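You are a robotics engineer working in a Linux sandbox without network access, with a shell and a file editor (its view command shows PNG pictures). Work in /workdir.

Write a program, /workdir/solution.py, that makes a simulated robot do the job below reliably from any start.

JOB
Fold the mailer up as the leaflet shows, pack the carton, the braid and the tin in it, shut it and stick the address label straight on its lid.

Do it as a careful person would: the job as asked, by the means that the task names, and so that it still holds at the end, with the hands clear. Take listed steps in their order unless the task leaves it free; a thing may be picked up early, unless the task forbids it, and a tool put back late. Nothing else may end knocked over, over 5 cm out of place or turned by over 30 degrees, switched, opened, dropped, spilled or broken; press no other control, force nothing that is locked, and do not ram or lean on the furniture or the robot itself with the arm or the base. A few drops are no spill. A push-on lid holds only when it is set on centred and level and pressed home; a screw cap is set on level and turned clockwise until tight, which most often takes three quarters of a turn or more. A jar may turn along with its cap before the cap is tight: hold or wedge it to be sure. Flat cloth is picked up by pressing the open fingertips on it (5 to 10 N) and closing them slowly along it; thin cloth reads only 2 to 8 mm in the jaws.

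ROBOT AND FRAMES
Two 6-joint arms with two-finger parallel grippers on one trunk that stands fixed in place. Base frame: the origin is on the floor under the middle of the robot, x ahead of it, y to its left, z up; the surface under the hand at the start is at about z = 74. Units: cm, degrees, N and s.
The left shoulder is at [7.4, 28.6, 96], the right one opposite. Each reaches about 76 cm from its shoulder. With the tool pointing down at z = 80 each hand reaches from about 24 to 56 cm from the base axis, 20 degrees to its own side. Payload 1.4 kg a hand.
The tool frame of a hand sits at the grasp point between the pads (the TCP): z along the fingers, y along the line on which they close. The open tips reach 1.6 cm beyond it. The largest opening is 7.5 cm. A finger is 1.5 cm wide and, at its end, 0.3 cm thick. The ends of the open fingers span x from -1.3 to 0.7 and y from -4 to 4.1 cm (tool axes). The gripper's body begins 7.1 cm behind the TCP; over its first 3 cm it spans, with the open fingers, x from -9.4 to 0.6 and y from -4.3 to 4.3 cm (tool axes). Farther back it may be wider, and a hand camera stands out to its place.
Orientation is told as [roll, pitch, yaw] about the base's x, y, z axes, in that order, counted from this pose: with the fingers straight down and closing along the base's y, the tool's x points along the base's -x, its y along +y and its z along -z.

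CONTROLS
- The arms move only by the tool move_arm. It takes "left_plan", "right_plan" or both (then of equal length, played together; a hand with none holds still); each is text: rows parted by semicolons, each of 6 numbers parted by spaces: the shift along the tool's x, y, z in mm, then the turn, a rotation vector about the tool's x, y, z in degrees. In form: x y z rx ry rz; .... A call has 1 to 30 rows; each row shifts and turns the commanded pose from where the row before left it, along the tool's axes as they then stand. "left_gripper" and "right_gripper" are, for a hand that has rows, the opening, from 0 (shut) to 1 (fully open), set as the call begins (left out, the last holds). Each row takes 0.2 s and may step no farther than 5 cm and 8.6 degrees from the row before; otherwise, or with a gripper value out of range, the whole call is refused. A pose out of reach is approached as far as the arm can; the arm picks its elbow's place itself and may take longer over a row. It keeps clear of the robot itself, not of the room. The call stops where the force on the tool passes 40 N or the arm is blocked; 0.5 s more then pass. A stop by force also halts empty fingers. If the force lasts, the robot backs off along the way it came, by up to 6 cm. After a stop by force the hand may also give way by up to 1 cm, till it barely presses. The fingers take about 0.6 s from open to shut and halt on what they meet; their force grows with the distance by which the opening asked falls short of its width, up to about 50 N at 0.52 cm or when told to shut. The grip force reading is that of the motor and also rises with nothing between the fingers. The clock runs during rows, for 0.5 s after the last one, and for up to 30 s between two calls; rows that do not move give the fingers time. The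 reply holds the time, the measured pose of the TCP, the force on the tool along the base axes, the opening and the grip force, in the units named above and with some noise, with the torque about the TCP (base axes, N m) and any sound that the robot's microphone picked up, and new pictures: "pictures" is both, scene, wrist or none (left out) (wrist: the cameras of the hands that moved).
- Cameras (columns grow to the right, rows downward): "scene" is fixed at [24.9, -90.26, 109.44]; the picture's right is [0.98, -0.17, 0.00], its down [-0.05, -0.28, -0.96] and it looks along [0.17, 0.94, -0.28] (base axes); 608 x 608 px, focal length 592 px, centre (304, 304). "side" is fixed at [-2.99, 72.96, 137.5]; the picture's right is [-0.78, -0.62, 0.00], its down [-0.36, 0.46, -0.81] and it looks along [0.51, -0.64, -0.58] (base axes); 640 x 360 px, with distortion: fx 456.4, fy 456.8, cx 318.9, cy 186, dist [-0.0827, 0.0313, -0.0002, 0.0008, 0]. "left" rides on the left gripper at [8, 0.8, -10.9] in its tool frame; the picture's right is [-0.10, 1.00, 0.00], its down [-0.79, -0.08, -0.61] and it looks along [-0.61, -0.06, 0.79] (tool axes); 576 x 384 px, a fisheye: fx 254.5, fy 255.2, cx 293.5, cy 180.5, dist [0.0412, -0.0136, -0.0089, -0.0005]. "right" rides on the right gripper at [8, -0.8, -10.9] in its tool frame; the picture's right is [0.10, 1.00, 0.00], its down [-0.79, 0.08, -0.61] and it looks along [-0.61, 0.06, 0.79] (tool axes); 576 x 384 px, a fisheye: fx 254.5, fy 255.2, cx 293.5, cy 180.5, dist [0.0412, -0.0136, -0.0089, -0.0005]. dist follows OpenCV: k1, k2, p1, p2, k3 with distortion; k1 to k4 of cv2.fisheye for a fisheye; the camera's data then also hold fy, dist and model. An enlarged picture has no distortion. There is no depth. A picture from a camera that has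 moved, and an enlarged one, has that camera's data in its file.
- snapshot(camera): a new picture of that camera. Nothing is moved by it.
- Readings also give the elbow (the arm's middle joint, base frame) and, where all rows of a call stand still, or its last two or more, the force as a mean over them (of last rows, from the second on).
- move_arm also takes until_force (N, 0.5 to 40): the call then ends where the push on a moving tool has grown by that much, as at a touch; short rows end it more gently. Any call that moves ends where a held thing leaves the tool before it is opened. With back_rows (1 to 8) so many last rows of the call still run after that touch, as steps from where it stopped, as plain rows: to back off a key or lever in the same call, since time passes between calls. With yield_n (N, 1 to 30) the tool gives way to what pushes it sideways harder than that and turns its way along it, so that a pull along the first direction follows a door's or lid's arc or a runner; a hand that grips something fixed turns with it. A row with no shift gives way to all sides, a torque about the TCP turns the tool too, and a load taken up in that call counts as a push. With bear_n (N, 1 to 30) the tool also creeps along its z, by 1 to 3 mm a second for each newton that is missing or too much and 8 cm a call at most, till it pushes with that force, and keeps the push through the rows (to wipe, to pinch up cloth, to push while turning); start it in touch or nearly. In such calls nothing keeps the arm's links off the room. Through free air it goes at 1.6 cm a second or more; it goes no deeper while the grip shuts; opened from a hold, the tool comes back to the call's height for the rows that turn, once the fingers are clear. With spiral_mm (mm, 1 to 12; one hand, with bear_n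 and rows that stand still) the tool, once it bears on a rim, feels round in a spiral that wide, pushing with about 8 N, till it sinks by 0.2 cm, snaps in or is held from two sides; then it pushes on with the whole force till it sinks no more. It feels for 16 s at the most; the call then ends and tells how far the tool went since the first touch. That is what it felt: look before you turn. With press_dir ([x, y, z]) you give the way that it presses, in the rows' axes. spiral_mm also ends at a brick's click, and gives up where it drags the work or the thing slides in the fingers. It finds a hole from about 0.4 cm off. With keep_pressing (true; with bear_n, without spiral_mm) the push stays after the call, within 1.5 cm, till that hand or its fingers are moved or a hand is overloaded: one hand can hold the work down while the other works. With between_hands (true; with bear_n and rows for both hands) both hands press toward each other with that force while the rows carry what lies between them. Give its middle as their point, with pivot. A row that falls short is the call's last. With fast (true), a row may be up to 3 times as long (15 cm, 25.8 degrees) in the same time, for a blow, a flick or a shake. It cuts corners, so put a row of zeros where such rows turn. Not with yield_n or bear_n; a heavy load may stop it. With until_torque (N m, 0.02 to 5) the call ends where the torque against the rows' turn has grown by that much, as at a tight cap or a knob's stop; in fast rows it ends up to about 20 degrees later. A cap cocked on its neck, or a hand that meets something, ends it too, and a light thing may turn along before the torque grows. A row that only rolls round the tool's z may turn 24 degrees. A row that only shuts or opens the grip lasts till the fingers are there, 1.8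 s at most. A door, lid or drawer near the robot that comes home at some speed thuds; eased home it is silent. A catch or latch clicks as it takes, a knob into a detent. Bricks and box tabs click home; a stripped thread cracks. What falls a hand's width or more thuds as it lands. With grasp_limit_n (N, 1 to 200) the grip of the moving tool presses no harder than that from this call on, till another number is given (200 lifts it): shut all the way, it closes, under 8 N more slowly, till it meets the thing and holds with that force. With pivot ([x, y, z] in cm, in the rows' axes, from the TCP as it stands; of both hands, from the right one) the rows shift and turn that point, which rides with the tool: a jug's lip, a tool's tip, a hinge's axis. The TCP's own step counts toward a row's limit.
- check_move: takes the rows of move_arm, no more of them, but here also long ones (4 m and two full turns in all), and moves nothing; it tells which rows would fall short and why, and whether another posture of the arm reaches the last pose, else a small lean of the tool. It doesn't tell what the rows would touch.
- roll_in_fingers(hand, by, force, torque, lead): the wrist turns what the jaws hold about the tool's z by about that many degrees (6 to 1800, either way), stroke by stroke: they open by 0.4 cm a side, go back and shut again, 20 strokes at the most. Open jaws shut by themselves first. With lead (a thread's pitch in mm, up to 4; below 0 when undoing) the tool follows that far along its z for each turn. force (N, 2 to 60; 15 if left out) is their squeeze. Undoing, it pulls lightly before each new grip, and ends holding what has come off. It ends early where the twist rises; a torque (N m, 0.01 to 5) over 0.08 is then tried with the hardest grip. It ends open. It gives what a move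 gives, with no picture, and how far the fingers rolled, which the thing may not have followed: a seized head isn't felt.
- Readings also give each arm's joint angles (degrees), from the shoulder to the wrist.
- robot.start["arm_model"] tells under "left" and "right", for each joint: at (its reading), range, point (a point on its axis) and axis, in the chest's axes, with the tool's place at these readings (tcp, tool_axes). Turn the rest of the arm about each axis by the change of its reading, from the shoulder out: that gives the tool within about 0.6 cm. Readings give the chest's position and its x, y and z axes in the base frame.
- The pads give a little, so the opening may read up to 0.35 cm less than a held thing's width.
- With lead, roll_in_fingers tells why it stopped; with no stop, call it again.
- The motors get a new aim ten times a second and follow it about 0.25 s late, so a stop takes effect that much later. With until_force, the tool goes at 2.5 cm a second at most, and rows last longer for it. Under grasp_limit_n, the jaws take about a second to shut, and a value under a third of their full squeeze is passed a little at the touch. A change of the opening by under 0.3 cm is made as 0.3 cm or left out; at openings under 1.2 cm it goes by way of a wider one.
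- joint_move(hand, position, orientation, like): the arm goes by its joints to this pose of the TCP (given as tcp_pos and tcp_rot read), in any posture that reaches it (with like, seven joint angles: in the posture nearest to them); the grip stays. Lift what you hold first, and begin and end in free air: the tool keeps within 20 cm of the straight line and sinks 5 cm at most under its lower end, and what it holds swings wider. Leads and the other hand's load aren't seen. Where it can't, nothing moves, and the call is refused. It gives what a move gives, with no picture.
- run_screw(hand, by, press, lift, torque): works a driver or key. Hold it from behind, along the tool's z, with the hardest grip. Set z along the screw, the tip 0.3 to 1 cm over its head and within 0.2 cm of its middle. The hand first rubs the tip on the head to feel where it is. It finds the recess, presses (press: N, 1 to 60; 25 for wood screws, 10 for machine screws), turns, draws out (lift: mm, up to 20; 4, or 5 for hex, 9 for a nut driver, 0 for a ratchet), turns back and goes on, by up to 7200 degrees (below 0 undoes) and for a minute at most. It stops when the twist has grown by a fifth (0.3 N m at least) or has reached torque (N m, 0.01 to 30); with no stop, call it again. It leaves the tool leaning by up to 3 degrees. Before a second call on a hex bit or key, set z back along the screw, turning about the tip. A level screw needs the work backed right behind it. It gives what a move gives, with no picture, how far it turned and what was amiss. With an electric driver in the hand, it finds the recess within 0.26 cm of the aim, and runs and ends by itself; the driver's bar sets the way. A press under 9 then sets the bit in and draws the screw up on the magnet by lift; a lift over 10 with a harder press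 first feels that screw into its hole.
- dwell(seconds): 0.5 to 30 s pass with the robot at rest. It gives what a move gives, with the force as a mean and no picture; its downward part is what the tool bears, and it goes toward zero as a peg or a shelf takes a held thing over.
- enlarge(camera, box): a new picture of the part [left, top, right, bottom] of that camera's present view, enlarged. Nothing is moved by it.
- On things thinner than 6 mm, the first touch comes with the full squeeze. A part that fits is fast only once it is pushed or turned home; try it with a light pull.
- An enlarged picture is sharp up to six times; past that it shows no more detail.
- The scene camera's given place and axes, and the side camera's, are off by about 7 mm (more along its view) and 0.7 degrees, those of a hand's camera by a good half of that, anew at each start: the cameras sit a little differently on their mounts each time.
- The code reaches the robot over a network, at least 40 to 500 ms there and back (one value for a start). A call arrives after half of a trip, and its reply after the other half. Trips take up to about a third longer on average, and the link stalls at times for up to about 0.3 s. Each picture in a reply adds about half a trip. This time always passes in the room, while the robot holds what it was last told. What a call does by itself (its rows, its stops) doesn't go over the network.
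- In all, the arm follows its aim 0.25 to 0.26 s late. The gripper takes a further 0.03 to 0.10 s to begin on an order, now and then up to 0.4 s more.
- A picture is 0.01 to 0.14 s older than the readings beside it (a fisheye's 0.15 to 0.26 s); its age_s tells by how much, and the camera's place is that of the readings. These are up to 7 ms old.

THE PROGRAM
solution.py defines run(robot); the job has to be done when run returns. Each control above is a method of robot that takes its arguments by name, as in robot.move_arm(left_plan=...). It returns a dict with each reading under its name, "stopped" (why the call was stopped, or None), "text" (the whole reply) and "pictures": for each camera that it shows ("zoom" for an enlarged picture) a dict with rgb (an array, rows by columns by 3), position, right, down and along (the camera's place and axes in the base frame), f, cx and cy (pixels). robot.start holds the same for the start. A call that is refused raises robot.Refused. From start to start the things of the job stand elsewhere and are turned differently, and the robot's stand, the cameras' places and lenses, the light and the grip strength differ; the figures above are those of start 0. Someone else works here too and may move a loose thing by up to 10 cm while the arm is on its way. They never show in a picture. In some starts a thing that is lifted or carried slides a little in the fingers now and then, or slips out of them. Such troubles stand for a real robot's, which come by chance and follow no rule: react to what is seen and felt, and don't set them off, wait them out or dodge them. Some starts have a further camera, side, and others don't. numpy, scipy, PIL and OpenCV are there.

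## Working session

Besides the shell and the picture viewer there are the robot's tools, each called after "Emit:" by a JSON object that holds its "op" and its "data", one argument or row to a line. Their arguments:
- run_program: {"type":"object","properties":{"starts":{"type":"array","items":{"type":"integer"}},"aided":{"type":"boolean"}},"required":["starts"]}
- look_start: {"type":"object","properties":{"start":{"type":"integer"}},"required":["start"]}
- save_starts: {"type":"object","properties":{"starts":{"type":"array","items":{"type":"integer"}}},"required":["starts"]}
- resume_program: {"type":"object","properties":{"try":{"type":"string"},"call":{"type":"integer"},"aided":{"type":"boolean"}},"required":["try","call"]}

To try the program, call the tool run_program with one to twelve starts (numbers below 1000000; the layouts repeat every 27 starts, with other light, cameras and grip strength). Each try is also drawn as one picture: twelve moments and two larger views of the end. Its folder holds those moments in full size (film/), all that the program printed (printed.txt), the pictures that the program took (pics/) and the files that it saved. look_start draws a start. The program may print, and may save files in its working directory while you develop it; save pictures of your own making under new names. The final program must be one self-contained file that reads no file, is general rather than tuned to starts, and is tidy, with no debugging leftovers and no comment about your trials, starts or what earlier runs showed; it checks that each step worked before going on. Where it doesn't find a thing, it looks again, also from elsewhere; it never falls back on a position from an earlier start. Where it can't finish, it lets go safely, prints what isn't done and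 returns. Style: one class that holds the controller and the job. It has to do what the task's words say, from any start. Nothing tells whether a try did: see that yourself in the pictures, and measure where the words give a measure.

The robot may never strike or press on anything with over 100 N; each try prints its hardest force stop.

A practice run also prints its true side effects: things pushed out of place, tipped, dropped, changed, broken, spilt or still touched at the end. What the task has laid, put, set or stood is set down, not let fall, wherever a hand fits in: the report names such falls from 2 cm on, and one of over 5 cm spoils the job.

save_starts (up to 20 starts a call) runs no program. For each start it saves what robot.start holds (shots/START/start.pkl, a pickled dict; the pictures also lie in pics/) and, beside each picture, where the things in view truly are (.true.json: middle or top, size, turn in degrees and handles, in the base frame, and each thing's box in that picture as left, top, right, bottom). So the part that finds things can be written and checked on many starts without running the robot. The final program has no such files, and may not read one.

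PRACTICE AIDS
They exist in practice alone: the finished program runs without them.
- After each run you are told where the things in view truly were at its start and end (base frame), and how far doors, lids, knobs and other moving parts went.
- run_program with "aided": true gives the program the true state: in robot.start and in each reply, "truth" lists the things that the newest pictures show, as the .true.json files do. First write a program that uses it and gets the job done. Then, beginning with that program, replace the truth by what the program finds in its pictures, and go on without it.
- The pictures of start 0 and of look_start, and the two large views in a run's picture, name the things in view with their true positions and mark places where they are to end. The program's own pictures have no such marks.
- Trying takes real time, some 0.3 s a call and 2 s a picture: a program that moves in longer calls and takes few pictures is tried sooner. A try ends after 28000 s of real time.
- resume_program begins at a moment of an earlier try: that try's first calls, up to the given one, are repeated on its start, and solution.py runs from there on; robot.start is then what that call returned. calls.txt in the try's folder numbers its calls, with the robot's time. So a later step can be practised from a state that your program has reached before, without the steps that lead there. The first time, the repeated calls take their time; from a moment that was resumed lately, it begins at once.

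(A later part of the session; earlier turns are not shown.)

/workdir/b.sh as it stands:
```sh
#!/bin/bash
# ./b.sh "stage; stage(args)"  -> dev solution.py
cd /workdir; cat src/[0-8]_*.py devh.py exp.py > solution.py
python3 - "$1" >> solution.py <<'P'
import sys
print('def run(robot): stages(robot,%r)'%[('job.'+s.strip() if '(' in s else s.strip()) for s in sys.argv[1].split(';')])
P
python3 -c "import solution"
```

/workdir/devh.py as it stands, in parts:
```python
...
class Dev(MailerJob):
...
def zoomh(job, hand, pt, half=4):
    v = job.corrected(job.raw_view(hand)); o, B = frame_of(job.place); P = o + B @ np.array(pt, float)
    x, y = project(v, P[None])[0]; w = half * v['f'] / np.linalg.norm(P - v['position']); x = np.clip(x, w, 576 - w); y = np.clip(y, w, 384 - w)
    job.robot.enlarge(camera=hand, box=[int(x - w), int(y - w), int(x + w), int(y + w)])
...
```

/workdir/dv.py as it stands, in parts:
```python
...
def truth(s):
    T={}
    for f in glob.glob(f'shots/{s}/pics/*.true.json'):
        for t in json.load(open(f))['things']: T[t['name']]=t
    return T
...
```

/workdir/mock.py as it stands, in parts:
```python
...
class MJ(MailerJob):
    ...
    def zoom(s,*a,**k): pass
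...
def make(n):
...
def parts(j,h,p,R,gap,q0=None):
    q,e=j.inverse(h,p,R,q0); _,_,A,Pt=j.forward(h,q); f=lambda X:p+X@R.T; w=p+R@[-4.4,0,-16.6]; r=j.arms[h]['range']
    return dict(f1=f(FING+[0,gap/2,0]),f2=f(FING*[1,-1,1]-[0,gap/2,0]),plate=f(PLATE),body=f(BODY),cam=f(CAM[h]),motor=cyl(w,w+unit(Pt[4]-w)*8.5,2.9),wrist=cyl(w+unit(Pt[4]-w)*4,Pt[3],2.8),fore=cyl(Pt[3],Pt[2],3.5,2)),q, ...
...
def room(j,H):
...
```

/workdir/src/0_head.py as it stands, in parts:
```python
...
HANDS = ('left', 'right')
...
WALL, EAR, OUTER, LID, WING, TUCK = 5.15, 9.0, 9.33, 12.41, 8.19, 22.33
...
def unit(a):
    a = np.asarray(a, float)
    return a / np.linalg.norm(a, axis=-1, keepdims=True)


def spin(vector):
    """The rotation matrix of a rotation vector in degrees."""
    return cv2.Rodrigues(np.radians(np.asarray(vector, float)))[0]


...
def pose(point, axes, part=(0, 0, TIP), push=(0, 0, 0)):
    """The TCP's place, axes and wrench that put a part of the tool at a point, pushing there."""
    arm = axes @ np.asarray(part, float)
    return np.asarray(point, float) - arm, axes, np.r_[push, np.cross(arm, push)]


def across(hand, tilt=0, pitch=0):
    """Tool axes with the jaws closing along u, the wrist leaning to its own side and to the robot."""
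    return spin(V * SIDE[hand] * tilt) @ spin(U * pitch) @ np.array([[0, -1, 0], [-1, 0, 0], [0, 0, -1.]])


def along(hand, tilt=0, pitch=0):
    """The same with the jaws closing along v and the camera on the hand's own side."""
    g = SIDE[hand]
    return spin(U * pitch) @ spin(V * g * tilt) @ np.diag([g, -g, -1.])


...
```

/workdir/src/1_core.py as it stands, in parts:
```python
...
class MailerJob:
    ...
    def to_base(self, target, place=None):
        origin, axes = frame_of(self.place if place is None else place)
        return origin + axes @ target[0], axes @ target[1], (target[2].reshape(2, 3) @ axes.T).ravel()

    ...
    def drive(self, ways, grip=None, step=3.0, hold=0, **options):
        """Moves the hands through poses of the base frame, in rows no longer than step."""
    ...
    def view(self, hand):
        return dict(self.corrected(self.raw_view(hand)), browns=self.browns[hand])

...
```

```bash
cd /workdir; cat src/5_lid.py devh.py exp.py mock.py; cat lg.sh lr.sh zs.sh show.py dv.py
```

```text
    # ------------------------------------------------------------ shutting the lid

    def lid_frame(self, name, **angles):
        return panel_frames({**self.angles, **angles})[name]

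    def on_lid(self, point, axes, part=(0, 0, TIP), push=(0, 0, 0), **angles):
        """A pose that rides on the lid: the point as on the flat blank, the axes as for the upright lid."""
        turn, shift = self.lid_frame('lid', **angles)
        return pose(shift + turn @ point, turn @ spin(-90 * U) @ axes, part, push)

    def pinch_lid(self, hand, out=0, push=(0, 0, 0), **angles):
        """The pose in which the jaws straddle the lid's side, over its wing."""
        return self.on_lid((SIDE[hand] * (5.5 + out), LID + 6.2, 0), along(hand, 68), push=push, **angles)

    def take_by_lid(self, hand):
        self.go(hand, pose((SIDE[hand] * 16, -3, 18), along(hand, 30)), lifted(self.pinch_lid(hand, 11), 3 * Z), grip=5)
        self.go(hand, self.pinch_lid(hand, .6), step=2)
        self.go(hand, self.pinch_lid(hand, .6), grip=0, hold=4, grasp_limit_n=200)
        self.go(hand, self.pinch_lid(hand, .6, -4 * Z))

    def by_wing(self, hand, angle, out=0, gap=5.5):
        """The pose with the front fingertip on a wing that stands at this angle."""
        g = SIDE[hand]
        return self.on_lid((g * (WING + 3.8 * cos(angle) + out), LID + 5.8, 3.8 * sin(angle)), along(hand, 68), (0, g * gap / 2, TIP))

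    def crease_wing(self, hand):
        """Sweeps a wing inward and pinches it flat on the lid."""
        self.go(hand, self.by_wing(hand, -25, 4), grip=5.5)
        self.go(hand, *[self.by_wing(hand, a) for a in range(-25, 136, 16)], step=1)
        self.peek(hand)
        self.go(hand, self.pinch_lid(hand), grip=0, hold=4, step=.5, grasp_limit_n=200)
        self.peek(hand)

    def crease_wings(self):
        """Creases both wings so that they spring back about square to the lid; the left hand keeps hold of it."""
        self.take_by_lid('left')
        self.go('right', pose((17, -3, 17), along('right', 30)), self.by_wing('right', 20, 5), grip=5.5)
        self.crease_wing('right')
        self.go('left', self.pinch_lid('left', .6))
        self.go('left', *[self.pinch_lid('left', .6)] * 3, self.pinch_lid('left', 10.5), grip=4)
        self.crease_wing('left')
        self.go('right', self.pinch_lid('right'), *[self.by_wing('right', a) for a in range(135, 74, -15)],
                self.by_wing('right', 75, 5), grip=5.5, step=1.5)
        self.angles.update({'left wing': 172, 'right wing': 102})
        self.peek('right')

    def shut_lid(self):
        """Brings the lid down, folds the tuck in behind the front wall and presses the lid home."""
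        axes = along('right', 35, 15)

        def poke(name, v, force=0, off=0, **angles):
            turn, shift = self.lid_frame(name, **angles)
            return pose(shift + turn @ (1, v, -CARD / 2 - off), axes, tip_for(35), force * turn[:, 2])

        def tuck(angle, lid=48, force=6, off=0):
            return poke('tuck', TUCK + 4.8, force, off, lid=lid, tuck=angle)

        def top(lid, force=0, off=0):
            return poke('lid', TUCK - 1.5, force, off, lid=lid)

        def holder(lid, *push):
            return self.pinch_lid('left', 0, push, lid=lid)

        self.move({'left': [holder(a, 0, 0, -4) for a in range(0, 49, 8)],
                   'right': [lifted(tuck(0, force=0), (15, 0, 3))]}, {'right': 0}, step=1.5)
        self.peek('right')
        self.zoom((0, 0, 8))
        self.go('right', tuck(0, force=0, off=3), tuck(0, force=0, off=.5), step=2)
        for angles in (range(10, 61, 10), range(70, 116, 9)):
            way = [tuck(a) for a in angles]
            self.move({'right': way, 'left': [holder(48, 0, -.7 * target[2][1], -4) for target in way]}, step=1, hold=1)
            self.peek('right')
        self.zoom((0, 0, 8))
        self.move({'right': [tuck(115, a) for a in (54, 60)], 'left': [holder(a, 0, -4, -4) for a in (54, 60)]}, step=.7, hold=1)
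        self.peek('right')
        self.zoom((0, 0, 8))
        self.move({'right': [tuck(110, 60, 0, 1), lifted(tuck(100, 60, 0, 1), 6 * Z), top(60, 0, 2)], 'left': [holder(60, 0, 0, -4)]})
        self.go('right', top(60), top(62, 3), step=.7)
        self.peek('right')
        self.go('left', holder(60, 0, 0, 0), holder(60, 0, 0, 0), self.pinch_lid('left', 9, lid=60), grip=2.2, step=1)
        self.peek('left')
        self.zoom((0, 0, 8))
        self.go('right', *[top(a, 3) for a in range(66, 91, 6)], step=.5)
        self.peek('right')
        self.go('right', top(91, 12), hold=3)
        self.peek('right')
        self.go('right', top(90), top(80), top(70), top(60), step=1, hold=3)
        self.peek('right')
        self.zoom((0, 0, 8))


# ======== dev harness
import pickle, glob, time, traceback
np.set_printoptions(precision=2, suppress=True, linewidth=200)
class Spy:
    def __init__(s, robot): s.r = robot; s.calls = 0; s.start = robot.start; s.Refused = robot.Refused; s.f = open('log.txt', 'w'); s.truth = {}
    def log(s, *a): print(*a, file=s.f, flush=True)
    def __getattr__(s, k):
        def call(**kw):
            r = getattr(s.r, k)(**kw); s.calls += 1; s.last = r
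            if k in ('snapshot', 'enlarge') and r.get('truth'):
                T = {t['name']: t for t in r['truth']}; s.truth.update(T)
                s.log('   T', s.calls, ' '.join(''.join(w[0] for w in k[7:].replace('wing', 'Wing').split()) + '=%.1f' % t['now'] for k, t in sorted(T.items()) if abs(t.get('now', 0)) > .5), [T['mailer'][k] for k in ('centre', 'yaw', 'tilt')] if 'mailer' in T else '')
            return r
        return call
class Dev(MailerJob):
    def log(self, *a): self.robot.log(*a)
    def drive(self, ways, *a, **k):
        try: super().drive(ways, *a, **k)
        finally:
            for h in ways:
                p, R, _ = self.to_mailer(self.where(h)); pa, Ra, _ = self.to_mailer(ways[h][-1]); r = self.reply
                self.log(self.robot.calls, h[0], 't', r['t'], 'aim', pa + 1.6 * Ra[:, 2], 'err', p - pa, 'rot', np.round(spin_of(R @ Ra.T), 1), 'F', np.round(np.array(r[h + '_force']) @ frame_of(self.place)[1]), 'g', r[h + '_finger_gap'], r[h + '_grasp_force'], (r['stopped'] or '')[:60], r.get('heard', ''),
                         *[l[:4] + l[50:130] for l in r['text'].split('\n') if 'short' in l])
    def calibrate(self, s):
        x, m = super().calibrate(s); self.log('== cal', len(s[-1]['views']), round(m, 2), x[:16], x[16:32], x[32:]); return x, m
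    def view(self, hand):
        v = super().view(hand); self.keep(v); return v
    def keep(self, v):
        self.robot.kept = self.robot.__dict__.get('kept', []) + [dict({k: x for k, x in v.items() if k not in ('light', 'brown', 'rgb')}, rgb=self.robot.last['pictures'][v['hand']]['rgb'], place=self.place.copy(), angles=dict(self.angles), truth=self.robot.last.get('truth'), call=self.robot.calls)]
    def locate(self, views, creases=(), *a, **k):
        sh = super().locate(views, creases, *a, **k); self.log('== loc %.2f' % sh, self.place, {n: round(float(self.angles[n])) for n in creases}); return sh
    def free_place(self, o, *a):
        g = super().free_place(o, *a); self.log('== goal', g, self.crowding(g[None], o)); return g
    def zoom(self, pt=(0, 0, 5), half=16, cam='scene'):
        c = self.scene; o, B = frame_of(self.place); q = np.array([c['right'], c['down'], c['along']]) @ (o + B @ pt - c['position'])
        x, y = q[:2] / q[2] * c['f'] + [c['cx'], c['cy']]; w = half * c['f'] / q[2]; x = np.clip(x, w, 608 - w); y = np.clip(y, w, 608 - w)
        self.robot.enlarge(camera=cam, box=[int(x - w), int(y - w), int(x + w), int(y + w)])
    def peek(self, hand='left'): self.robot.snapshot(camera=hand)
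def stages(robot, names):
    t0 = time.time(); spy = Spy(robot); k0 = 0
    if robot.start['t'] > .5:
        files = sorted(glob.glob('/workdir/runs/*/ck_*.pkl'))[::-1]
        key = '_%.1f_%.0f.pkl' % (robot.start['t'], 0)
        cand = [(abs(float(f.split('_')[-2]) - robot.start['t']), i, f) for i, f in enumerate(files)]
        for _, _, f in sorted(cand):
            d = pickle.load(open(f, 'rb'))
            if np.allclose(d['pos'], robot.start['left_tcp_pos'] + robot.start['right_tcp_pos'], atol=.3): break
        job = Dev.__new__(Dev); job.__dict__.update(MailerJob(spy).__dict__ if 'arm_model' in robot.start else {'carrying': None}); job.__dict__.update(d['state']); job.robot, job.reply = spy, robot.start; spy.calls, k0 = d['calls'], d['k']
    else:
        job = Dev(spy); job.scene = {k: v for k, v in robot.start['pictures']['scene'].items() if k != 'rgb'}
    try:
        for k, name in enumerate(names):
            if k < k0: continue
            spy.log('==', name, 'from call', spy.calls, 'real %.0f' % (time.time() - t0))
            exec(name if '(' in name else 'job.' + name + '()', dict(globals(), job=job))
            job.reply = spy.dwell(seconds=.5)
            state = {k: v for k, v in job.__dict__.items() if k not in ('robot', 'reply')}
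            pickle.dump(dict(pos=job.reply['left_tcp_pos'] + job.reply['right_tcp_pos'], state=state, calls=spy.calls, k=k + 1), open('ck_%d_%.1f_0.pkl' % (k, job.reply['t']), 'wb'))
    except Exception as e:
        spy.log('ERR', repr(e), *[f'{f.name}:{f.lineno}' for f in traceback.extract_tb(e.__traceback__)[2:]]); job.zoom(half=22)
    spy.log('== end at call', spy.calls, 'real %.0f' % (time.time() - t0)); pickle.dump(spy.__dict__.get('kept', []), open('kept.pkl', 'wb'))
def zoomh(job, hand, pt, half=4):
    v = job.corrected(job.raw_view(hand)); o, B = frame_of(job.place); P = o + B @ np.array(pt, float)
    x, y = project(v, P[None])[0]; w = half * v['f'] / np.linalg.norm(P - v['position']); x = np.clip(x, w, 576 - w); y = np.clip(y, w, 384 - w)
    job.robot.enlarge(camera=hand, box=[int(x - w), int(y - w), int(x + w), int(y + w)])
Dev.zoomh = zoomh
def x2(self):
    self.go('left', pose((-13, -3, 16), across('left', 0, 12)), grip=7.5)
    self.let_go('right', pose((13, -3, 16), across('right', 0, 12))); self.holding = None
    self.angles['lid'] = 0; self.angles['back'] = 89.5; self.angles['front'] = 89
    self.locate([self.view(h) for h in HANDS], ['lid'], (20, 12, 8, 4, 3))
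Dev.x2 = x2
"""kinematic mock: catches python errors and unreachable poses"""
from dv import truth
import pickle,sys
exec(open('solution.py').read())
class Mock:
    Refused=RuntimeError
    def __init__(s,st): s.start=st; s.r={k:v for k,v in st.items() if k not in('pictures','arm_model')}; s.t=0; s.trace=[]
    def move_arm(s,**k):
        for h in HANDS:
            if h+'_gripper' in k: assert 0<=k[h+'_gripper']<=1; s.r[h+'_finger_gap']=k[h+'_gripper']*7.5
        P={}
        for h in HANDS:
            p=np.array(s.r[h+'_tcp_pos']); R=Rotation.from_euler('xyz',s.r[h+'_tcp_rot'],degrees=True).as_matrix()*[-1,1,-1]; P[h]=[(p,R)]
            if h+'_plan' not in k: continue
            rows=np.array([r.split() for r in k[h+'_plan'].split(';')],float); n=len(rows); q=np.array(s.r[h+'_joint angles'])[JOINTS]
            assert n<=30 and np.linalg.norm(rows[:,:3],axis=1).max()<=50 and np.linalg.norm(rows[:,3:],axis=1).max()<=8.6,rows
            for r in rows: p=p+R@r[:3]/10; R=R@spin(r[3:]); P[h].append((p,R)); q=s.job.inverse(h,p,R,q)[0]
            s.r[h+'_tcp_pos']=list(p); s.r[h+'_tcp_rot']=list(Rotation.from_matrix(R*[-1,1,-1]).as_euler('xyz',degrees=True)); s.r[h+'_joint angles']=list(np.insert(q,2,0))
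        s.t+=.2*n+.5; s.r['t']=round(s.t,1); s.r['text']=''; s.trace.append((P,{h:s.r[h+'_finger_gap'] for h in HANDS})); return dict(s.r)
    def dwell(s,**k): return dict(s.r)
for _n in dir(Dev):
    if _n[0]=='x': setattr(MailerJob,_n,getattr(Dev,_n))
def rect(c,sz,yaw): return np.array([np.array(c)[:2]+(spin(Z*yaw)@[a*sz[0]/2,b*sz[1]/2,0])[:2] for a,b in ((1,1),(1,-1),(-1,-1),(-1,1))])
class MJ(MailerJob):
    def peek(s,*a): pass
    def zoom(s,*a,**k): pass
    def log(s,*a): pass
    def view(s,h): return None
    def survey(s,stations):
        for st in stations: s.drive({h:[st[h]] for h in HANDS},{h:7.5 for h in HANDS},step=4)
    def measure(s,hands,name,c,*a,**k): s.angles[name]=90; return 90
    def locate(s,*a,**k): return 1
    def listen(s,r): s.reply=r; s.clicks+=1
    def gap(s,h): return 1
def make(n):
    st=pickle.load(open(f'shots/{n}/start.pkl','rb')); r=Mock(st); j=MJ(r); r.job=j; T=truth(n); m=T['mailer']; l=T['address label']; tr=T.get('order tray')
    if tr is None:
        cs=np.array([T[k]['centre'] for k in ('carton','braid','tin') if k in T]); d=cs[0]-cs[-1]; tr=dict(centre=cs.mean(0),yaw=np.degrees(np.arctan2(d[1],d[0]))+90)
    j.tray=rect(tr['centre'],(15,27),tr['yaw']); j.feeder=rect(l['centre']+spin(Z*l['yaw'])@[0,4.05,0],(12,11.8),l['yaw']); j.place=np.array([*m['centre'][:2],m['yaw']]); j.T=T
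    for h in HANDS:
        p,R,_=j.to_base(pose((SIDE[h]*20,33,21),across(h)),(0,0,-90)); r.r[h+'_tcp_pos']=list(p); r.r[h+'_tcp_rot']=[0,0,0]; r.r[h+'_joint angles']=list(np.insert(j.inverse(h,p,R)[0],2,0))
    j.reply=dict(r.r); j.command={h:j.reading(h) for h in HANDS}; j.aim={h:j.where(h) for h in HANDS}; return j

from scipy.spatial import cKDTree
def seg(a,b,st=.5): a,b=np.array(a,float),np.array(b,float); return np.linspace(a,b,int(np.linalg.norm(b-a)/st)+2)
def finger():
    Pn=[]
    for z in np.r_[np.arange(1.55,-6.3,-.5),-6.3]:
        x0=np.interp(-z,[-1.55,2.6,4.2,5.2],[-.6,-4.3,-6.5,-9.4]); t=np.interp(-z,[-1.55,1.2,5.3],[.2,.65,2.3]); t2=.2+(t-.2)*.4
        Pn+=[seg([.7,0,z],[x0,0,z]),seg([.7,0,z],[.7,t,z]),seg([.7,t,z],[max(x0,-2),t,z]),seg([max(x0,-2),t,z],[x0,t2,z])]
    return np.vstack(Pn)
FING=finger()
def boxpts(lo,hi,st=.8):
    g=np.stack(np.meshgrid(*[np.linspace(a,b,int((b-a)/st)+2) for a,b in zip(lo,hi)]),-1).reshape(-1,3)
    return g[(np.isclose(g,lo)|np.isclose(g,hi)).any(1)]
def cyl(a,b,r,st=1.):
    a,b=np.array(a,float),np.array(b,float); d=unit(b-a); u=unit(np.cross(d,[.3,.5,.81])); v=np.cross(d,u); t=np.linspace(0,6.283,int(6.283*r/st)+4)
    ring=np.cos(t)[:,None]*u+np.sin(t)[:,None]*v
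    return np.vstack([(seg(a,b,st)[:,None]+r*ring).reshape(-1,3)]+[e+r*.5*ring for e in (a,b)])
PLATE=boxpts([-9.4,-4.3,-8.7],[.7,4.3,-6.3]); BODY=cyl([-4.4,0,-8.7],[-4.4,0,-19],2.9)
CAM={h:np.r_[boxpts([7,-.8*SIDE[h]-1.3,-13.5],[10,-.8*SIDE[h]+1.3,-10.4]),cyl([-2,0,-12],[8,-.8*SIDE[h],-12],.5)] for h in HANDS}
def parts(j,h,p,R,gap,q0=None):
    q,e=j.inverse(h,p,R,q0); _,_,A,Pt=j.forward(h,q); f=lambda X:p+X@R.T; w=p+R@[-4.4,0,-16.6]; r=j.arms[h]['range']
    return dict(f1=f(FING+[0,gap/2,0]),f2=f(FING*[1,-1,1]-[0,gap/2,0]),plate=f(PLATE),body=f(BODY),cam=f(CAM[h]),motor=cyl(w,w+unit(Pt[4]-w)*8.5,2.9),wrist=cyl(w+unit(Pt[4]-w)*4,Pt[3],2.8),fore=cyl(Pt[3],Pt[2],3.5,2)),q,(np.minimum(q-r[:,0],r[:,1]-q) if e<.2 else np.r_[-e,np.ones(5)*99])
def boxd(X,c,yaw,half): return np.linalg.norm(np.maximum(0,np.abs((X-c)@spin(Z*yaw))-half),axis=1).min()
def pdist(X,k,T):
    R,t=T[k]; Y=(X-t)@R; poly=np.array(PANELS[k][3],float); a=poly; b=np.roll(poly,-1,0); d=b-a; L=(d*d).sum(1)+1e-9
    w=Y[:,None,:2]-a; s=np.clip((w*d).sum(2)/L,0,1); e=np.linalg.norm(w-s[...,None]*d,axis=2).min(1)
    cr=d[:,0]*w[...,1]-d[:,1]*w[...,0]; ins=(cr>=-1e-9).all(1)|(cr<=1e-9).all(1)
    return np.where(ins,np.abs(Y[:,2])-.15,np.hypot(e,np.maximum(0,np.abs(Y[:,2])-.15)))
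def room(j,H):
    l=j.T['address label']; B=spin(Z*l['yaw']); out=[]
    (c,sz,a)=cv2.minAreaRect(np.float32(j.tray))
    for h,(P,q,m) in H.items():
        out.append(('joint',m.min()/3,f'{h[0]}{m.argmin()}'))
        for n,X in P.items():
            out+=[('feeder',min(boxd(X,l['centre']+B@[0,4.05,-3.75],l['yaw'],[6,5.9,3.75]),boxd(X,l['centre'],l['yaw'],[3,4.25,0])),h[0]+n),('tray',boxd(X,[*c,75],a,[sz[0]/2,sz[1]/2,1]),h[0]+n),('beam',boxd(X,[0,0,85.75],0,[14.5,60,2.75])-1,h[0]+n)]
            if n not in('f1','f2'): out.append(('table',X[:,2].min()-74,h[0]+n))
    if len(H)==2:
        A,Bb=[np.vstack(list(H[h][0].values())) for h in HANDS]; d,i=cKDTree(A).query(Bb,distance_upper_bound=4); k=d.argmin()
        nm=lambda h,i:list(H[h][0])[np.searchsorted(np.cumsum([len(x) for x in H[h][0].values()]),i,'right')]
        if d[k]<4: out.append(('hands',d[k]-1,nm('left',i[k])+'-'+nm('right',k)))
    return out
def audit(j,lim=1.5,every=3):
    """worst clearances of the moves since the last audit"""
    worst={}; qs={h:None for h in HANDS}
    for ci,(P,gap) in enumerate(j.robot.trace):
        n=max(map(len,P.values()))
        for k in sorted(set(list(range(1,n,every))+[n-1])):
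            H={h:parts(j,h,*P[h][min(k,len(P[h])-1)],gap[h],qs[h]) for h in HANDS}; qs={h:H[h][1] for h in HANDS}
            for w,d,n_ in room(j,H):
                if d<worst.get(w,(lim,))[0]: worst[w]=(d,n_,ci)
    j.robot.trace=[]; return ' '.join(f'{w}:{d:.1f}({n}@{c})' for w,(d,n,c) in worst.items())
def check(j,A,poses,lim=.6,skip=()):
    """poses: hand -> (p,R,w,gap) in the mailer frame"""
    T=panel_frames(A); o,B=frame_of(j.place); H={h:parts(j,h,*j.to_base(ps[:3])[:2],ps[3]) for h,ps in poses.items()}
    out=[f'{w}:{d:.1f}({n})' for w,d,n in room(j,H) if d<1.5]
    for h in H:
        for n,X in H[h][0].items():
            for k in PANELS:
                d=pdist((X-o)@B,k,T).min()
                if d<lim and k not in skip: out.append(f'{h[0]}.{n}-{k} {d:.1f}')
    return ', '.join(out)
def draw(j,A,poses,s=7):
    T=panel_frames(A); ims=[]; o_,B=frame_of(j.place)
    X={h:(np.vstack(list(parts(j,h,*j.to_base(ps[:3])[:2],ps[3])[0].values()))-o_)@B for h,ps in poses.items()}
    for M,o in (([[1,0,0],[0,0,-1]],(200,300)),([[0,1,0],[0,0,-1]],(200,300)),([[1,0,0],[0,-1,0]],(200,190))):
        im=np.full((330,400,3),255,np.uint8); pr=lambda Y:np.int32(Y@np.array(M).T*s+o)
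        for h,Y in X.items():
            q=pr(Y); q=q[(q[:,0]>=0)&(q[:,0]<400)&(q[:,1]>=0)&(q[:,1]<330)]; im[q[:,1],q[:,0]]=(200,0,0) if h=='left' else (0,130,0)
        for k in PANELS: R,t=T[k]; cv2.polylines(im,[pr(np.c_[PANELS[k][3],np.zeros(len(PANELS[k][3]))]@R.T+t)],True,(0,90,220))
        ims.append(im)
    cv2.imwrite('/workdir/v/m.png',np.hstack(ims))
def dry(args):
    n,names=args; j=make(n); o=f'{n}'
    for name in names:
        quiet=name.startswith('-'); name=name.lstrip('-')
        try: exec('j.'+name+('' if '(' in name else '()'))
        except Trouble as e: o+=f' [{name}] '+str(e)+' '+' '.join(f'{f.name}:{f.lineno}' for f in traceback.extract_tb(e.__traceback__)[2:]); break
        if name=='square_up': o+=f' {j.place}'
        if quiet: j.robot.trace=[]
        else: a=audit(j); o+=f' [{name[:22]}] '+a if a else ''
    return o+f' t={j.robot.t:.0f}'
if __name__=='__main__':
    from multiprocessing import Pool
    ns=eval(sys.argv[2]) if len(sys.argv)>2 else range(27)
    for o in Pool(2).map(dry,[(n,[x.strip() for x in sys.argv[1].split(';')]) for n in ns]): print(o)
#!/bin/bash
# ./lg.sh [pattern] [n last runs]: log (T lines, stage marks, and matching lines)
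for d in $(ls -d /workdir/runs/* | tail -${2:-1}); do [ ${2:-1} -gt 1 ] && echo "#### $d"
cat $d/log.txt | sed -e 's/  */ /g; s/\[ /[/g; s/ \]/]/g; s/\. / /g; s/\.\]/]/g' -e 's/ t [0-9.]* / /' -e 's/ rot \[[^]]*\]//' | awk -v p="${1:-NONE}" '/^ T/{if(!nt){t=$0; sub(/^ T [0-9]* /,"",t); if(t!=lt){if(prev!="")print prev; print}; lt=t}; prev=""; next} /^==|ERR|stop|short|click/||$0~p{print; prev=""; next} {prev=$0}' nt=$NT | cut -c1-260; done
#!/bin/bash
# ./lr.sh from to : raw log lines of these calls
d=$(ls -d /workdir/runs/* | tail -1)
awk -v a=$1 -v b=$2 '{n=($1=="T")?$2:$1} n+0>=a && n+0<=b' $d/log.txt | sed -e 's/  */ /g; s/\[ /[/g; s/ \]/]/g; s/\. / /g; s/\.\]/]/g' -e 's/ t [0-9.]* / /' | grep -E "${3:-.}" | cut -c1-190
#!/bin/bash
# montage of the last n zoom pictures
python3 show.py ${2:-3} ${3:-.6} $(ls $(ls -d runs/* | tail -1)/pics/*.png | grep -v /000_ | grep -n zoom | cut -d: -f1 | awk '{print $1-1}' | tail -${1:-6})
#!/usr/bin/env python3
"""show.py [run] cols size idx...  : montage of the last run's pictures"""
import sys,glob,os
from dv import *
a=sys.argv[1:]
run=sorted(glob.glob('runs/*'))[-1]
if a and a[0].startswith('r'): run=glob.glob('runs/%03d_*'%int(a.pop(0)[1:]))[0]
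f=[x for x in sorted(glob.glob(run+'/pics/*.png')) if not os.path.basename(x).startswith('000')]
cols=int(a[0]); size=float(a[1]); 
if len(a)>2:
    g=[]
    for s in a[2:]:
        g+= f[slice(*[int(t) if t else None for t in s.split(':')])] if ':' in s else [f[int(s)]]
    f=g
ims=[]
for x in f:
    im=np.array(Image.open(x).convert('RGB')); im=(255*(im/255.)**0.8).astype(np.uint8); k=size*576/max(im.shape[:2]) 
    im=cv2.resize(im,None,fx=k,fy=k,interpolation=cv2.INTER_AREA); cv2.putText(im,os.path.basename(x)[:-4],(3,14),0,.45,(0,255,255)); ims.append(im)
montage(ims,cols,'v/m.png')
"""dev helpers"""
import json,glob,pickle,numpy as np,cv2
from PIL import Image
def load(path):
    c=json.load(open(path.replace('.png','.json')))
    for k in ('position','right','down','along','dist'):
        if k in c: c[k]=np.array(c[k],float)
    c['rgb']=np.array(Image.open(path).convert('RGB'))
    return c
def project(c,P):
    P=np.asarray(P,float); R=np.array([c['right'],c['down'],c['along']])
    q=(P-c['position'])@R.T
    fy=c.get('fy',c['f']); m=c.get('model')
    x,y,z=q[...,0],q[...,1],q[...,2]
    if m=='fisheye':
        r=np.hypot(x,y)+1e-12; th=np.arctan2(r,z); k=c['dist']; t2=th*th
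        s=th*(1+t2*(k[0]+t2*(k[1]+t2*(k[2]+t2*k[3]))))/r
        a,b=x*s,y*s
    else:
        a,b=x/z,y/z
        if m=='radial':
            k=c['dist']; r2=a*a+b*b; g=1+r2*(k[0]+r2*(k[1]+r2*k[4]))
            a,b=a*g+2*k[2]*a*b+k[3]*(r2+2*a*a), b*g+k[2]*(r2+2*b*b)+2*k[3]*a*b
    return np.stack([a*c['f']+c['cx'],b*fy+c['cy']],-1)
def truth(s):
    T={}
    for f in glob.glob(f'shots/{s}/pics/*.true.json'):
        for t in json.load(open(f))['things']: T[t['name']]=t
    return T
def rect(c,centre,yaw,z,ur,vr,ppc=20):
    u=np.arange(ur[0],ur[1],1/ppc); v=np.arange(vr[1],vr[0],-1/ppc)
    U,V=np.meshgrid(u,v); a=np.radians(yaw)
    P=np.stack([centre[0]+U*np.cos(a)-V*np.sin(a),centre[1]+U*np.sin(a)+V*np.cos(a),U*0+z],-1)
    p=project(c,P).astype(np.float32)
    return cv2.remap(c['rgb'],p[...,0],p[...,1],cv2.INTER_CUBIC)
def montage(ims,cols,out,size=None):
    ims=[Image.fromarray(i) if isinstance(i,np.ndarray) else (Image.open(i).convert('RGB') if isinstance(i,str) else i) for i in ims]
    if size: ims=[i.resize((int(i.width*size),int(i.height*size)),Image.LANCZOS) for i in ims]
    w=max(i.width for i in ims); h=max(i.height for i in ims)
    W=Image.new('RGB',(cols*w,((len(ims)+cols-1)//cols)*h))
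    for k,i in enumerate(ims): W.paste(i,((k%cols)*w,(k//cols)*h))
    W.save(out)
```

```bash
cd /workdir
python3 - <<'E'
from dv import *
for s in (2,):
    T=truth(s)
    for k,t in T.items():
        if 'now' not in t: print(k,t)
for s in range(27):
    T=truth(s)
    print(s,*[f"{k[:5]} {np.round(T[k]['centre'],1)} {T[k].get('yaw')}" for k in ('order tray','carton','braid','tin','address label') if k in T])
E
ls shots/2/pics runs/063_start2
```

```text
mailer {'name': 'mailer', 'centre': [39.3, 2.9, 74.1], 'size': [18.6, 10.3, 0.3], 'yaw': -25.0, 'tilt': 0, 'foot_top_z': [74.0, 74.3], 'box': [232, 84, 319, 191]}
carton {'name': 'carton', 'centre': [33.9, -24.0, 75.2], 'size': [7.5, 4.8, 1.6], 'yaw': -113.0, 'tilt': 0, 'foot_top_z': [74.4, 76.0], 'box': [105, 115, 147, 155]}
mailer inside {'name': 'mailer inside', 'top': [39.5, 3.2, 74.3], 'size': [14.2, 7.6], 'yaw': -25.0}
braid {'name': 'braid', 'centre': [41.3, -27.5, 75.2], 'size': [8.5, 4.8, 1.6], 'yaw': -120.0, 'tilt': 0, 'foot_top_z': [74.4, 76.0], 'box': [110, 152, 145, 184]}
tin {'name': 'tin', 'centre': [48.8, -31.1, 75.2], 'size': [5.1, 5.1, 1.6], 'yaw': -108.0, 'tilt': 0, 'foot_top_z': [74.4, 76.0], 'box': [119, 186, 140, 207]}
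address label {'name': 'address label', 'centre': [38.7, 43.0, 81.5], 'size': [6.0, 8.5, 0.0], 'yaw': -68.0, 'tilt': 0, 'foot_top_z': [81.4, 81.6], 'box': [482, 128, 513, 180]}
order tray {'name': 'order tray', 'centre': [41.3, -27.5, 74.6], 'size': [15.0, 27.0, 1.2], 'yaw': -116.0, 'tilt': 0, 'foot_top_z': [74.0, 75.2], 'box': [91, 90, 167, 219]}
0 order [ 43.5 -31.4  74.6] -45.0 carto [ 37.7 -37.2  75.2] -42.0 braid [ 43.5 -31.4  75.2] -49.0 tin [ 49.3 -25.4  75.2] -37.0 addre [40.3 43.1 81.5] -97.0
1 carto [ 58.6 -35.9  75.2] 93.0 braid [ 50.4 -36.   75.2] 86.0 tin [ 42.1 -36.   75.2] 98.0 addre [49.9 39.5 81.5] -106.0
2 order [ 41.3 -27.5  74.6] -116.0 carto [ 33.9 -24.   75.2] -113.0 braid [ 41.3 -27.5  75.2] -120.0 tin [ 48.8 -31.1  75.2] -108.0 addre [38.7 43.  81.5] -68.0
3 order [ 36.7 -32.6  74.6] -85.0 carto [ 28.5 -33.3  75.2] -82.0 braid [ 36.7 -32.6  75.2] -89.0 tin [ 45.  -31.8  75.2] -77.0 addre [35.5 46.3 81.5] -120.0
4 order [ 54.  -30.8  74.6] -100.0 carto [ 45.9 -29.4  75.2] -97.0 braid [ 54.  -30.8  75.2] -104.0 tin [ 62.2 -32.2  75.2] -92.0 addre [43.3 39.3 81.5] -79.0
5 carto [ 47.9 -28.7  75.2] 177.0 braid [ 47.  -36.9  75.2] 170.0 tin [ 46.2 -45.1  75.2] -178.0 addre [42.  38.3 81.5] -115.0
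6 order [ 44.8 -29.5  74.6] -89.0 carto [ 36.6 -29.6  75.2] -86.0 braid [ 44.8 -29.5  75.2] -93.0 tin [ 53.1 -29.4  75.2] -81.0 addre [45.1 37.5 81.5] -62.0
7 carto [ 42.6 -32.   75.2] 92.0 braid [ 34.4 -31.8  75.2] 85.0 tin [ 26.1 -31.6  75.2] 97.0 addre [36.9 37.2 81.5] -68.0
8 order [ 51.3 -43.2  74.6] -91.0 carto [ 43.1 -43.1  75.2] -88.0 braid [ 51.3 -43.2  75.2] -95.0 tin [ 59.6 -43.4  75.2] -83.0 addre [44.3 27.4 81.5] -69.0
9 order [ 40.2 -42.1  74.6] 91.0 carto [ 48.4 -42.   75.2] 94.0 braid [ 40.2 -42.1  75.2] 87.0 tin [ 31.9 -42.2  75.2] 99.0 addre [44.7 29.9 81.5] -89.0
10 carto [ 45.9 -23.8  75.2] -96.0 braid [ 54.  -25.1  75.2] -103.0 tin [ 62.2 -26.5  75.2] -91.0 addre [49.6 46.2 81.5] -121.0
11 order [ 44.2 -43.   74.6] -93.0 carto [ 36.  -42.5  75.2] -90.0 braid [ 44.2 -43.   75.2] -97.0 tin [ 52.5 -43.5  75.2] -85.0 addre [48.8 30.5 81.5] -83.0
12 carto [ 28.1 -40.4  75.2] -91.0 braid [ 36.3 -41.   75.2] -98.0 tin [ 44.6 -41.6  75.2] -86.0 addre [37.8 32.8 81.5] -59.0
13 carto [ 35.4 -37.   75.2] -101.0 braid [ 43.3 -39.   75.2] -108.0 tin [ 51.4 -41.1  75.2] -96.0 addre [41.6 35.9 81.5] -123.0
14 order [ 48.5 -34.   74.6] -25.0 carto [ 45.1 -41.5  75.2] -22.0 braid [ 48.5 -34.   75.2] -29.0 tin [ 52.  -26.5  75.2] -17.0 addre [54.5 37.3 81.5] -85.0
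15 order [ 50.4 -29.3  74.6] 93.0 carto [ 58.6 -28.9  75.2] 96.0 braid [ 50.4 -29.3  75.2] 89.0 tin [ 42.1 -29.8  75.2] 101.0 addre [50.3 43.8 81.5] -76.0
16 order [ 51.9 -41.   74.6] 95.0 carto [ 60.  -40.3  75.2] 98.0 braid [ 51.9 -41.   75.2] 91.0 tin [ 43.6 -41.8  75.2] 103.0 addre [48.  32.3 81.5] -116.0
17 order [ 51.9 -41.1  74.6] -126.0 carto [ 45.3 -36.3  75.2] -123.0 braid [ 51.9 -41.1  75.2] -130.0 tin [ 58.6 -46.   75.2] -118.0 addre [43.9 29.1 81.5] -56.0
18 order [ 45.3 -24.1  74.6] -92.0 carto [ 37.1 -23.8  75.2] -89.0 braid [ 45.3 -24.1  75.2] -96.0 tin [ 53.6 -24.4  75.2] -84.0 addre [40.7 51.5 81.5] -99.0
19 carto [ 38.6 -39.   75.2] -116.0 braid [ 45.8 -43.   75.2] -123.0 tin [ 53.  -47.   75.2] -111.0 addre [48.8 35.8 81.5] -124.0
20 order [ 48.  -35.5  74.6] -94.0 carto [ 39.8 -34.9  75.2] -91.0 braid [ 48.  -35.5  75.2] -98.0 tin [ 56.3 -36.   75.2] -86.0 addre [50.5 42.4 81.5] -123.0
21 carto [ 32.1 -26.1  75.2] -85.0 braid [ 40.3 -25.9  75.2] -92.0 tin [ 48.6 -25.6  75.2] -80.0 addre [36.6 43.3 81.5] -115.0
22 carto [ 45.1 -43.8  75.2] -108.0 braid [ 52.8 -46.7  75.2] -115.0 tin [ 60.5 -49.7  75.2] -103.0 addre [44.3 24.7 81.5] -58.0
23 order [ 48.7 -25.2  74.6] -86.0 carto [ 40.5 -25.7  75.2] -83.0 braid [ 48.7 -25.2  75.2] -90.0 tin [ 57.  -24.7  75.2] -78.0 addre [52.2 45.6 81.5] -80.0
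24 order [ 43.9 -30.1  74.6] 106.0 carto [ 51.8 -27.9  75.2] 109.0 braid [ 43.9 -30.1  75.2] 102.0 tin [ 36.  -32.4  75.2] 114.0 addre [46.8 40.7 81.5] -106.0
25 carto [ 36.7 -24.4  75.2] -113.0 braid [ 44.1 -28.   75.2] -120.0 tin [ 51.5 -31.6  75.2] -108.0 addre [48.4 45.2 81.5] -73.0
26 order [ 38.7 -42.7  74.6] -97.0 carto [ 30.6 -41.6  75.2] -94.0 braid [ 38.7 -42.7  75.2] -101.0 tin [ 47.  -43.7  75.2] -89.0 addre [38.8 35.2 81.5] -108.0
runs/063_start2:
calls.txt
ck_13_438.5_0.pkl
ck_14_482.8_0.pkl
ck_15_523.0_0.pkl
film
film.png
kept.pkl
log.txt
pics
printed.txt
solution.py

shots/2/pics:
000_left.json
000_left.png
000_left.true.json
000_right.json
000_right.png
000_right.true.json
000_scene.json
000_scene.png
000_scene.true.json
000_side.json
000_side.png
000_side.true.json
```

View /workdir/start0/pics/000_scene.png

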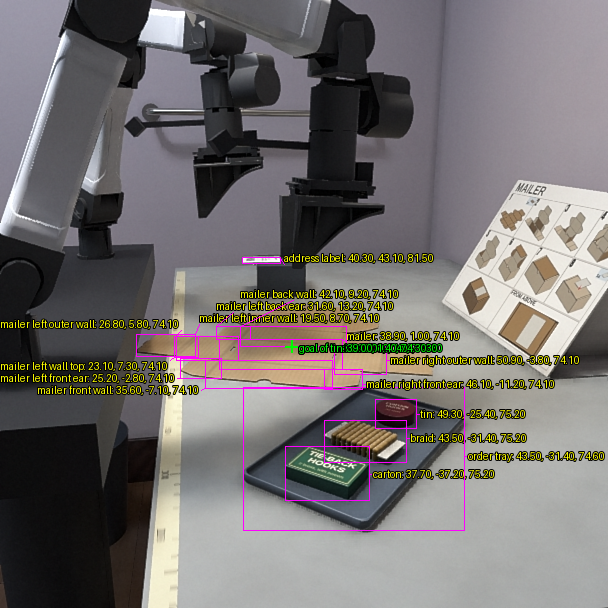

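```bash
cd /workdir; cat >> exp.py <<'E'
def x3(self):
    sq=(0,0,-90)
    self.drive({'right':[self.to_base(pose((14,-3,17),across('right',0,12))), self.to_base(pose((27,38,12),across('right')),sq)],
                'left':[self.to_base(pose((-25,33,20),along('left',20)),sq), self.to_base(pose((-40,32,16),across('left')),sq)]},{h:7.5 for h in HANDS})
    for h in HANDS: self.view(h)
    self.place0=self.place.copy(); self.place=np.array([0,0,0.])
    self.zoomh('left',(38.7,43,7.5),9)
    self.zoomh('right',(41.3,-27.5,1.5),13)
    self.zoom((38.7,44,6),10)
    self.zoom((38.7,44,6),10,'side') if 0 else None
    self.place=self.place0
Dev.x3 = x3
E
./b.sh "$(cat stages.txt); x3"; cat runs/063_start2/calls.txt | tail -3; cat start0/pics/000_scene.true.json | head -c 2500
```

```text
253 520.9 s snapshot
254 521.5 s enlarge
255 523.0 s dwellcat: start0/pics/000_scene.true.json: No such file or directory
```

Emit:
{"op": "resume_program", "data": {
  "try": "063_start2",
  "call": 255,
  "aided": true
}}

```text
start 2: the program ran to its end; ended at 535 s after 9 calls; force stops 0; side effects: none; picture: runs/064_start2/film.png
truly, at the start (base frame, cm): mailer middle [39.3, 2.9, 74.1], turned -25.0 degrees; carton middle [33.9, -24.0, 75.2], turned -113.0 degrees; mailer inside top [39.5, 3.2, 74.3], turned -25.0 degrees; braid middle [41.3, -27.5, 75.2], turned -120.0 degrees; tin middle [48.8, -31.1, 75.2], turned -108.0 degrees; address label middle [38.7, 43.0, 81.5], turned -68.0 degrees; mailer left outer wall middle [27.6, 8.4, 74.1], turned to -0.0 degrees (shut 90.0, open 0.0); mailer left wall top middle [24.0, 10.2, 74.1], turned to 0.0 degrees (shut 90.0, open 0.0); mailer left inner wall middle [20.4, 11.8, 74.1], turned to 0.0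 degrees (shut 90.0, open 0.0); mailer left front ear middle [25.4, -0.1, 74.1], turned to -0.0 degrees (shut 90.0, open 0.0); mailer left back ear middle [32.8, 15.5, 74.1], turned to 0.0 degrees (shut 90.0, open 0.0); mailer front wall middle [35.5, -5.0, 74.1], turned to 0.0 degrees (shut 90.0, open 0.0); mailer back wall middle [43.1, 10.8, 74.1], turned to -0.0 degrees (shut 90.0, open 0.0); mailer left lid wing middle [36.9, 23.2, 74.1], turned to 0.0 degrees (shut 90.0, open 0.0); mailer lid middle [46.8, 18.6, 74.1], turned to -0.0 degrees (shut 90.0, open 0.0); order tray middle [41.3, -27.5, 74.6], turned -116.0 degrees
truly, at the end (base frame, cm): mailer middle [39.0, -1.9, 74.1], turned -85.0 degrees; carton middle [33.9, -24.0, 75.2], turned -113.0 degrees; mailer inside top [39.4, -1.9, 74.3], turned -85.0 degrees; braid middle [41.3, -27.5, 75.2], turned -120.0 degrees; tin middle [48.8, -31.1, 75.2], turned -108.0 degrees; address label middle [38.7, 43.0, 81.5], turned -68.0 degrees; order tray middle [41.3, -27.5, 74.6], turned -116.0 degrees; mailer right wall top middle [39.8, -10.9, 81.5], turned to 85.9 degrees (shut 90.0, open 0.0); label feeder middle [42.5, 44.6, 77.7], turned -68.0 degrees; mailer right outer wall middle [39.8, -11.2, 77.8], turned to 89.6 degrees (shut 90.0, open 0.0); mailer right inner wall middle [39.8, -10.5, 77.9], turned to 93.6 degrees (shut 90.0, open 0.0); mailer right lid wing middle [39.9, -9.5, 78.6], turned to 103.1 degrees (shut 90.0, open 0.0); mailer lid middle [39.0, -1.9, 81.2], turned to 91.5 degrees (shut 90.0, open 0.0); mailer front wall middle [33.8, -2.4, 77.8], turned to 89.3 degrees (shut 90.0, open 0.0); mailer tuck flap middle [34.1, -2.4, 77.7], turned to 88.1 degrees (shut 90.0, open 0.0); mailer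 back wall middle [44.1, -1.5, 77.8], turned to 91.0 degrees (shut 90.0, open 0.0)
truly, parts that move: mailer left outer wall turns from 90 (shut) to 0 (open) degrees: -0 at the start, -0 to 89.6 on the way, 89.6 at the end; mailer left wall top turns from 90 (shut) to 0 (open) degrees: 0 at the start, 0 to 85.1 on the way, 85 at the end; mailer left inner wall turns from 90 (shut) to 0 (open) degrees: 0 at the start, 0 to 94.4 on the way, 94.4 at the end; mailer left front ear turns from 90 (shut) to 0 (open) degrees: -0 at the start, -0 to 89.5 on the way, 89.5 at the end; mailer left back ear turns from 90 (shut) to 0 (open) degrees: 0 at the start, 0 to 0 on the way, 0 at the end; mailer front wall turns from 90 (shut) to 0 (open) degrees: 0 at the start, 0 to 89.5 on the way, 89.3 at the end; mailer back wall turns from 90 (shut) to 0 (open) degrees: -0 at the start, -0 to 91.1 on the way, 91 at the end; mailer left lid wing turns from 90 (shut) to 0 (open) degrees: 0 at the start, 0 to 172 on the way, 103.2 at the end
```

```bash
cd /workdir; ./lg.sh . | cut -c1-200; ./zs.sh 3 3 .9
```

```text
== x3 from call 255 real 0
256 r aim [25.53 -2.85 12] err [-0.04 -0.08 0.26] F [-0 -2 1] g 7.48 0.1 
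256 l aim [-41.58 -7.49 16] err [0.1 0.03 -0.24] F [2 -4 -1] g 7.48 0.1 
 T 257 fw=89.3 l=91.5 rfe=89.5 riw=93.6 rlW=103.1 row=89.6 rwt=85.9 tf=88.1 [[39.0, -1.9, 74.1], -85.0, 0]
 T 258 bw=91.0 fw=89.3 l=91.5 riw=93.6 rlW=103.1 row=89.6 rwt=85.9 tf=88.1 [[39.0, -1.9, 74.1], -85.0, 0]
== end at call 264 real 11
```

View /workdir/v/m.png

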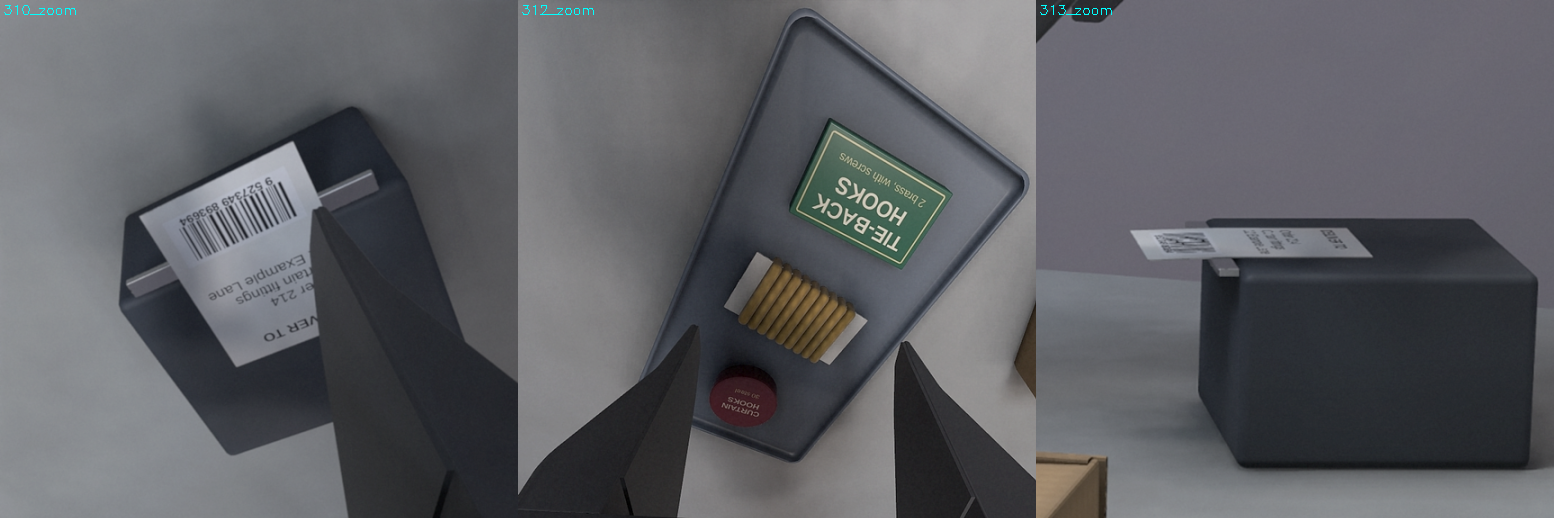

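```bash
cd /workdir; export OMP_NUM_THREADS=1 OPENBLAS_NUM_THREADS=1; cat > t.py <<'E'
from mock import *
from multiprocessing import Pool
def flat(phi,th,s):
    # label frame: U right, V away. tool z along +V, y vertical, camera to side s (+1 right)
    R0=np.array([s*U, np.cross(V,s*U), V]).T
    return spin(-U*th)@spin(Z*phi)@R0
def ok(j,h,place,tip,R,back=5):
    worst=9;why=''
    for b in (0,back):
        p,Rb,_=j.to_base(pose(np.array(tip)-b*unit(R[:,2]*[1,1,0]),R),place)
        P,q,m=parts(j,h,p,Rb,2)
        for w,d,n in room(j,{h:(P,q,m)}):
            if w=='feeder' and n[1:] in('f1','f2'): continue
            if d<worst: worst,why=d,w[0]
    return worst,why
def one(a):
    phi,th,s=a; out=''
    for j in J:
        l=j.T['address label']; d,w=ok(j,'left',(*l['centre'][:2],l['yaw']),(0,-3,7.5),flat(phi,th,s),3)
        out+='.' if d>1 else w
    out+=' '
    for x,y in ((38,0),(42,0),(46,0),(38,8),(42,8),(46,8)):
        d,w=ok(J[2],'left',(x,y,-90),(2.6,-3,8),flat(phi,th,s),2); out+='.' if d>1 else w
    return f'{phi:4d} {th:3d} {s:2d} '+out
J=[make(n) for n in range(27)]
for o in Pool(2).map(one,[(phi,th,s) for s in (1,-1) for th in (15,30,45,60) for phi in (-45,-25,0,25)]): print(o)
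E
python3 t.py
```

```text
 -45  15  1 jjbj.jjbj.j.jj..jjjjjjj.j.j jjjjjj
 -25  15  1 ..jjb.jjjjjjj....j..jbj...b jjjjjj
   0  15  1 b.jbj.jjjj.jj.jj.jb..bjj.jb jb.bbb
  25  15  1 jjjbjjjjjj.jjjjjjjjj.bjjjjj jjjjjj
 -45  30  1 .jbj.j.b..j.jj..jjjjjjj.j.. j..jj.
 -25  30  1 ..bj...bj.j.j....j..jbj.... j..j..
   0  30  1 b.jbj.jjjj..j....j...bj...b jjjjjj
  25  30  1 j.jbj.jjj...j....jb..bj...j jjjjjj
 -45  45  1 .j.j.j.b..j.bj..j.jjjj..j.. j.....
 -25  45  1 .......b..j.j....j..j.j.... jjj...
   0  45  1 ...b...jj...j....j....j.... jjjjjj
  25  45  1 ...b..jjj...j....j....j...j jjjjjj
 -45  60  1 .j.j.j....j..j..j.jjjj..j.. jjj...
 -25  60  1 ..........j.........j.j.... jjjj..
   0  60  1 ........j...j....j....j.... jjjjjj
  25  60  1 ......jjj...j....j....j.... jjjjjj
 -45  15 -1 jjjjjjjjjjjjjj..jjjjjjjjjjj jjjjjj
 -25  15 -1 jjjjjjjjjjjjjjjjjjjjjjj.jjj bbbjjj
   0  15 -1 jjjjjjjjbjjjbjjjj.jjjj.jjjj bb.bb.
  25  15 -1 jjjjjj.b.jj..j.jj.jjjj.jjjj j..b..
 -45  30 -1 jjjjjj.jjjj.jjjjjjjjjjjjjjj b..jj.
 -25  30 -1 jjjj.jjjjjj.jj..j.jjjj..j.j b..b..
   0  30 -1 jjjjjj.j.jj.bj..j.jjjj..j.j b..b..
  25  30 -1 j..j.j....j..j..j.j.jj..j.j ......
 -45  45 -1 jjjjjj.j.jj.jjjjjjjjjj.jjjj ......
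 -25  45 -1 jj.j.j.j..j.jj..j.jjjj..j.j ......
   0  45 -1 jj.j.j....j..j..j.jjjj..j.j ......
  25  45 -1 j..j.j....j..j....jjjj....j ......
 -45  60 -1 jjjjjj.j.jj..jjjj.jjjj.jjjj ......
 -25  60 -1 jj.j.j....j..j..j.jjjj..j.j ......
   0  60 -1 jj.j.j....j..j..j.jjjj..j.j ......
  25  60 -1 ...j.j....j..j....jjjj..... .jj...
```

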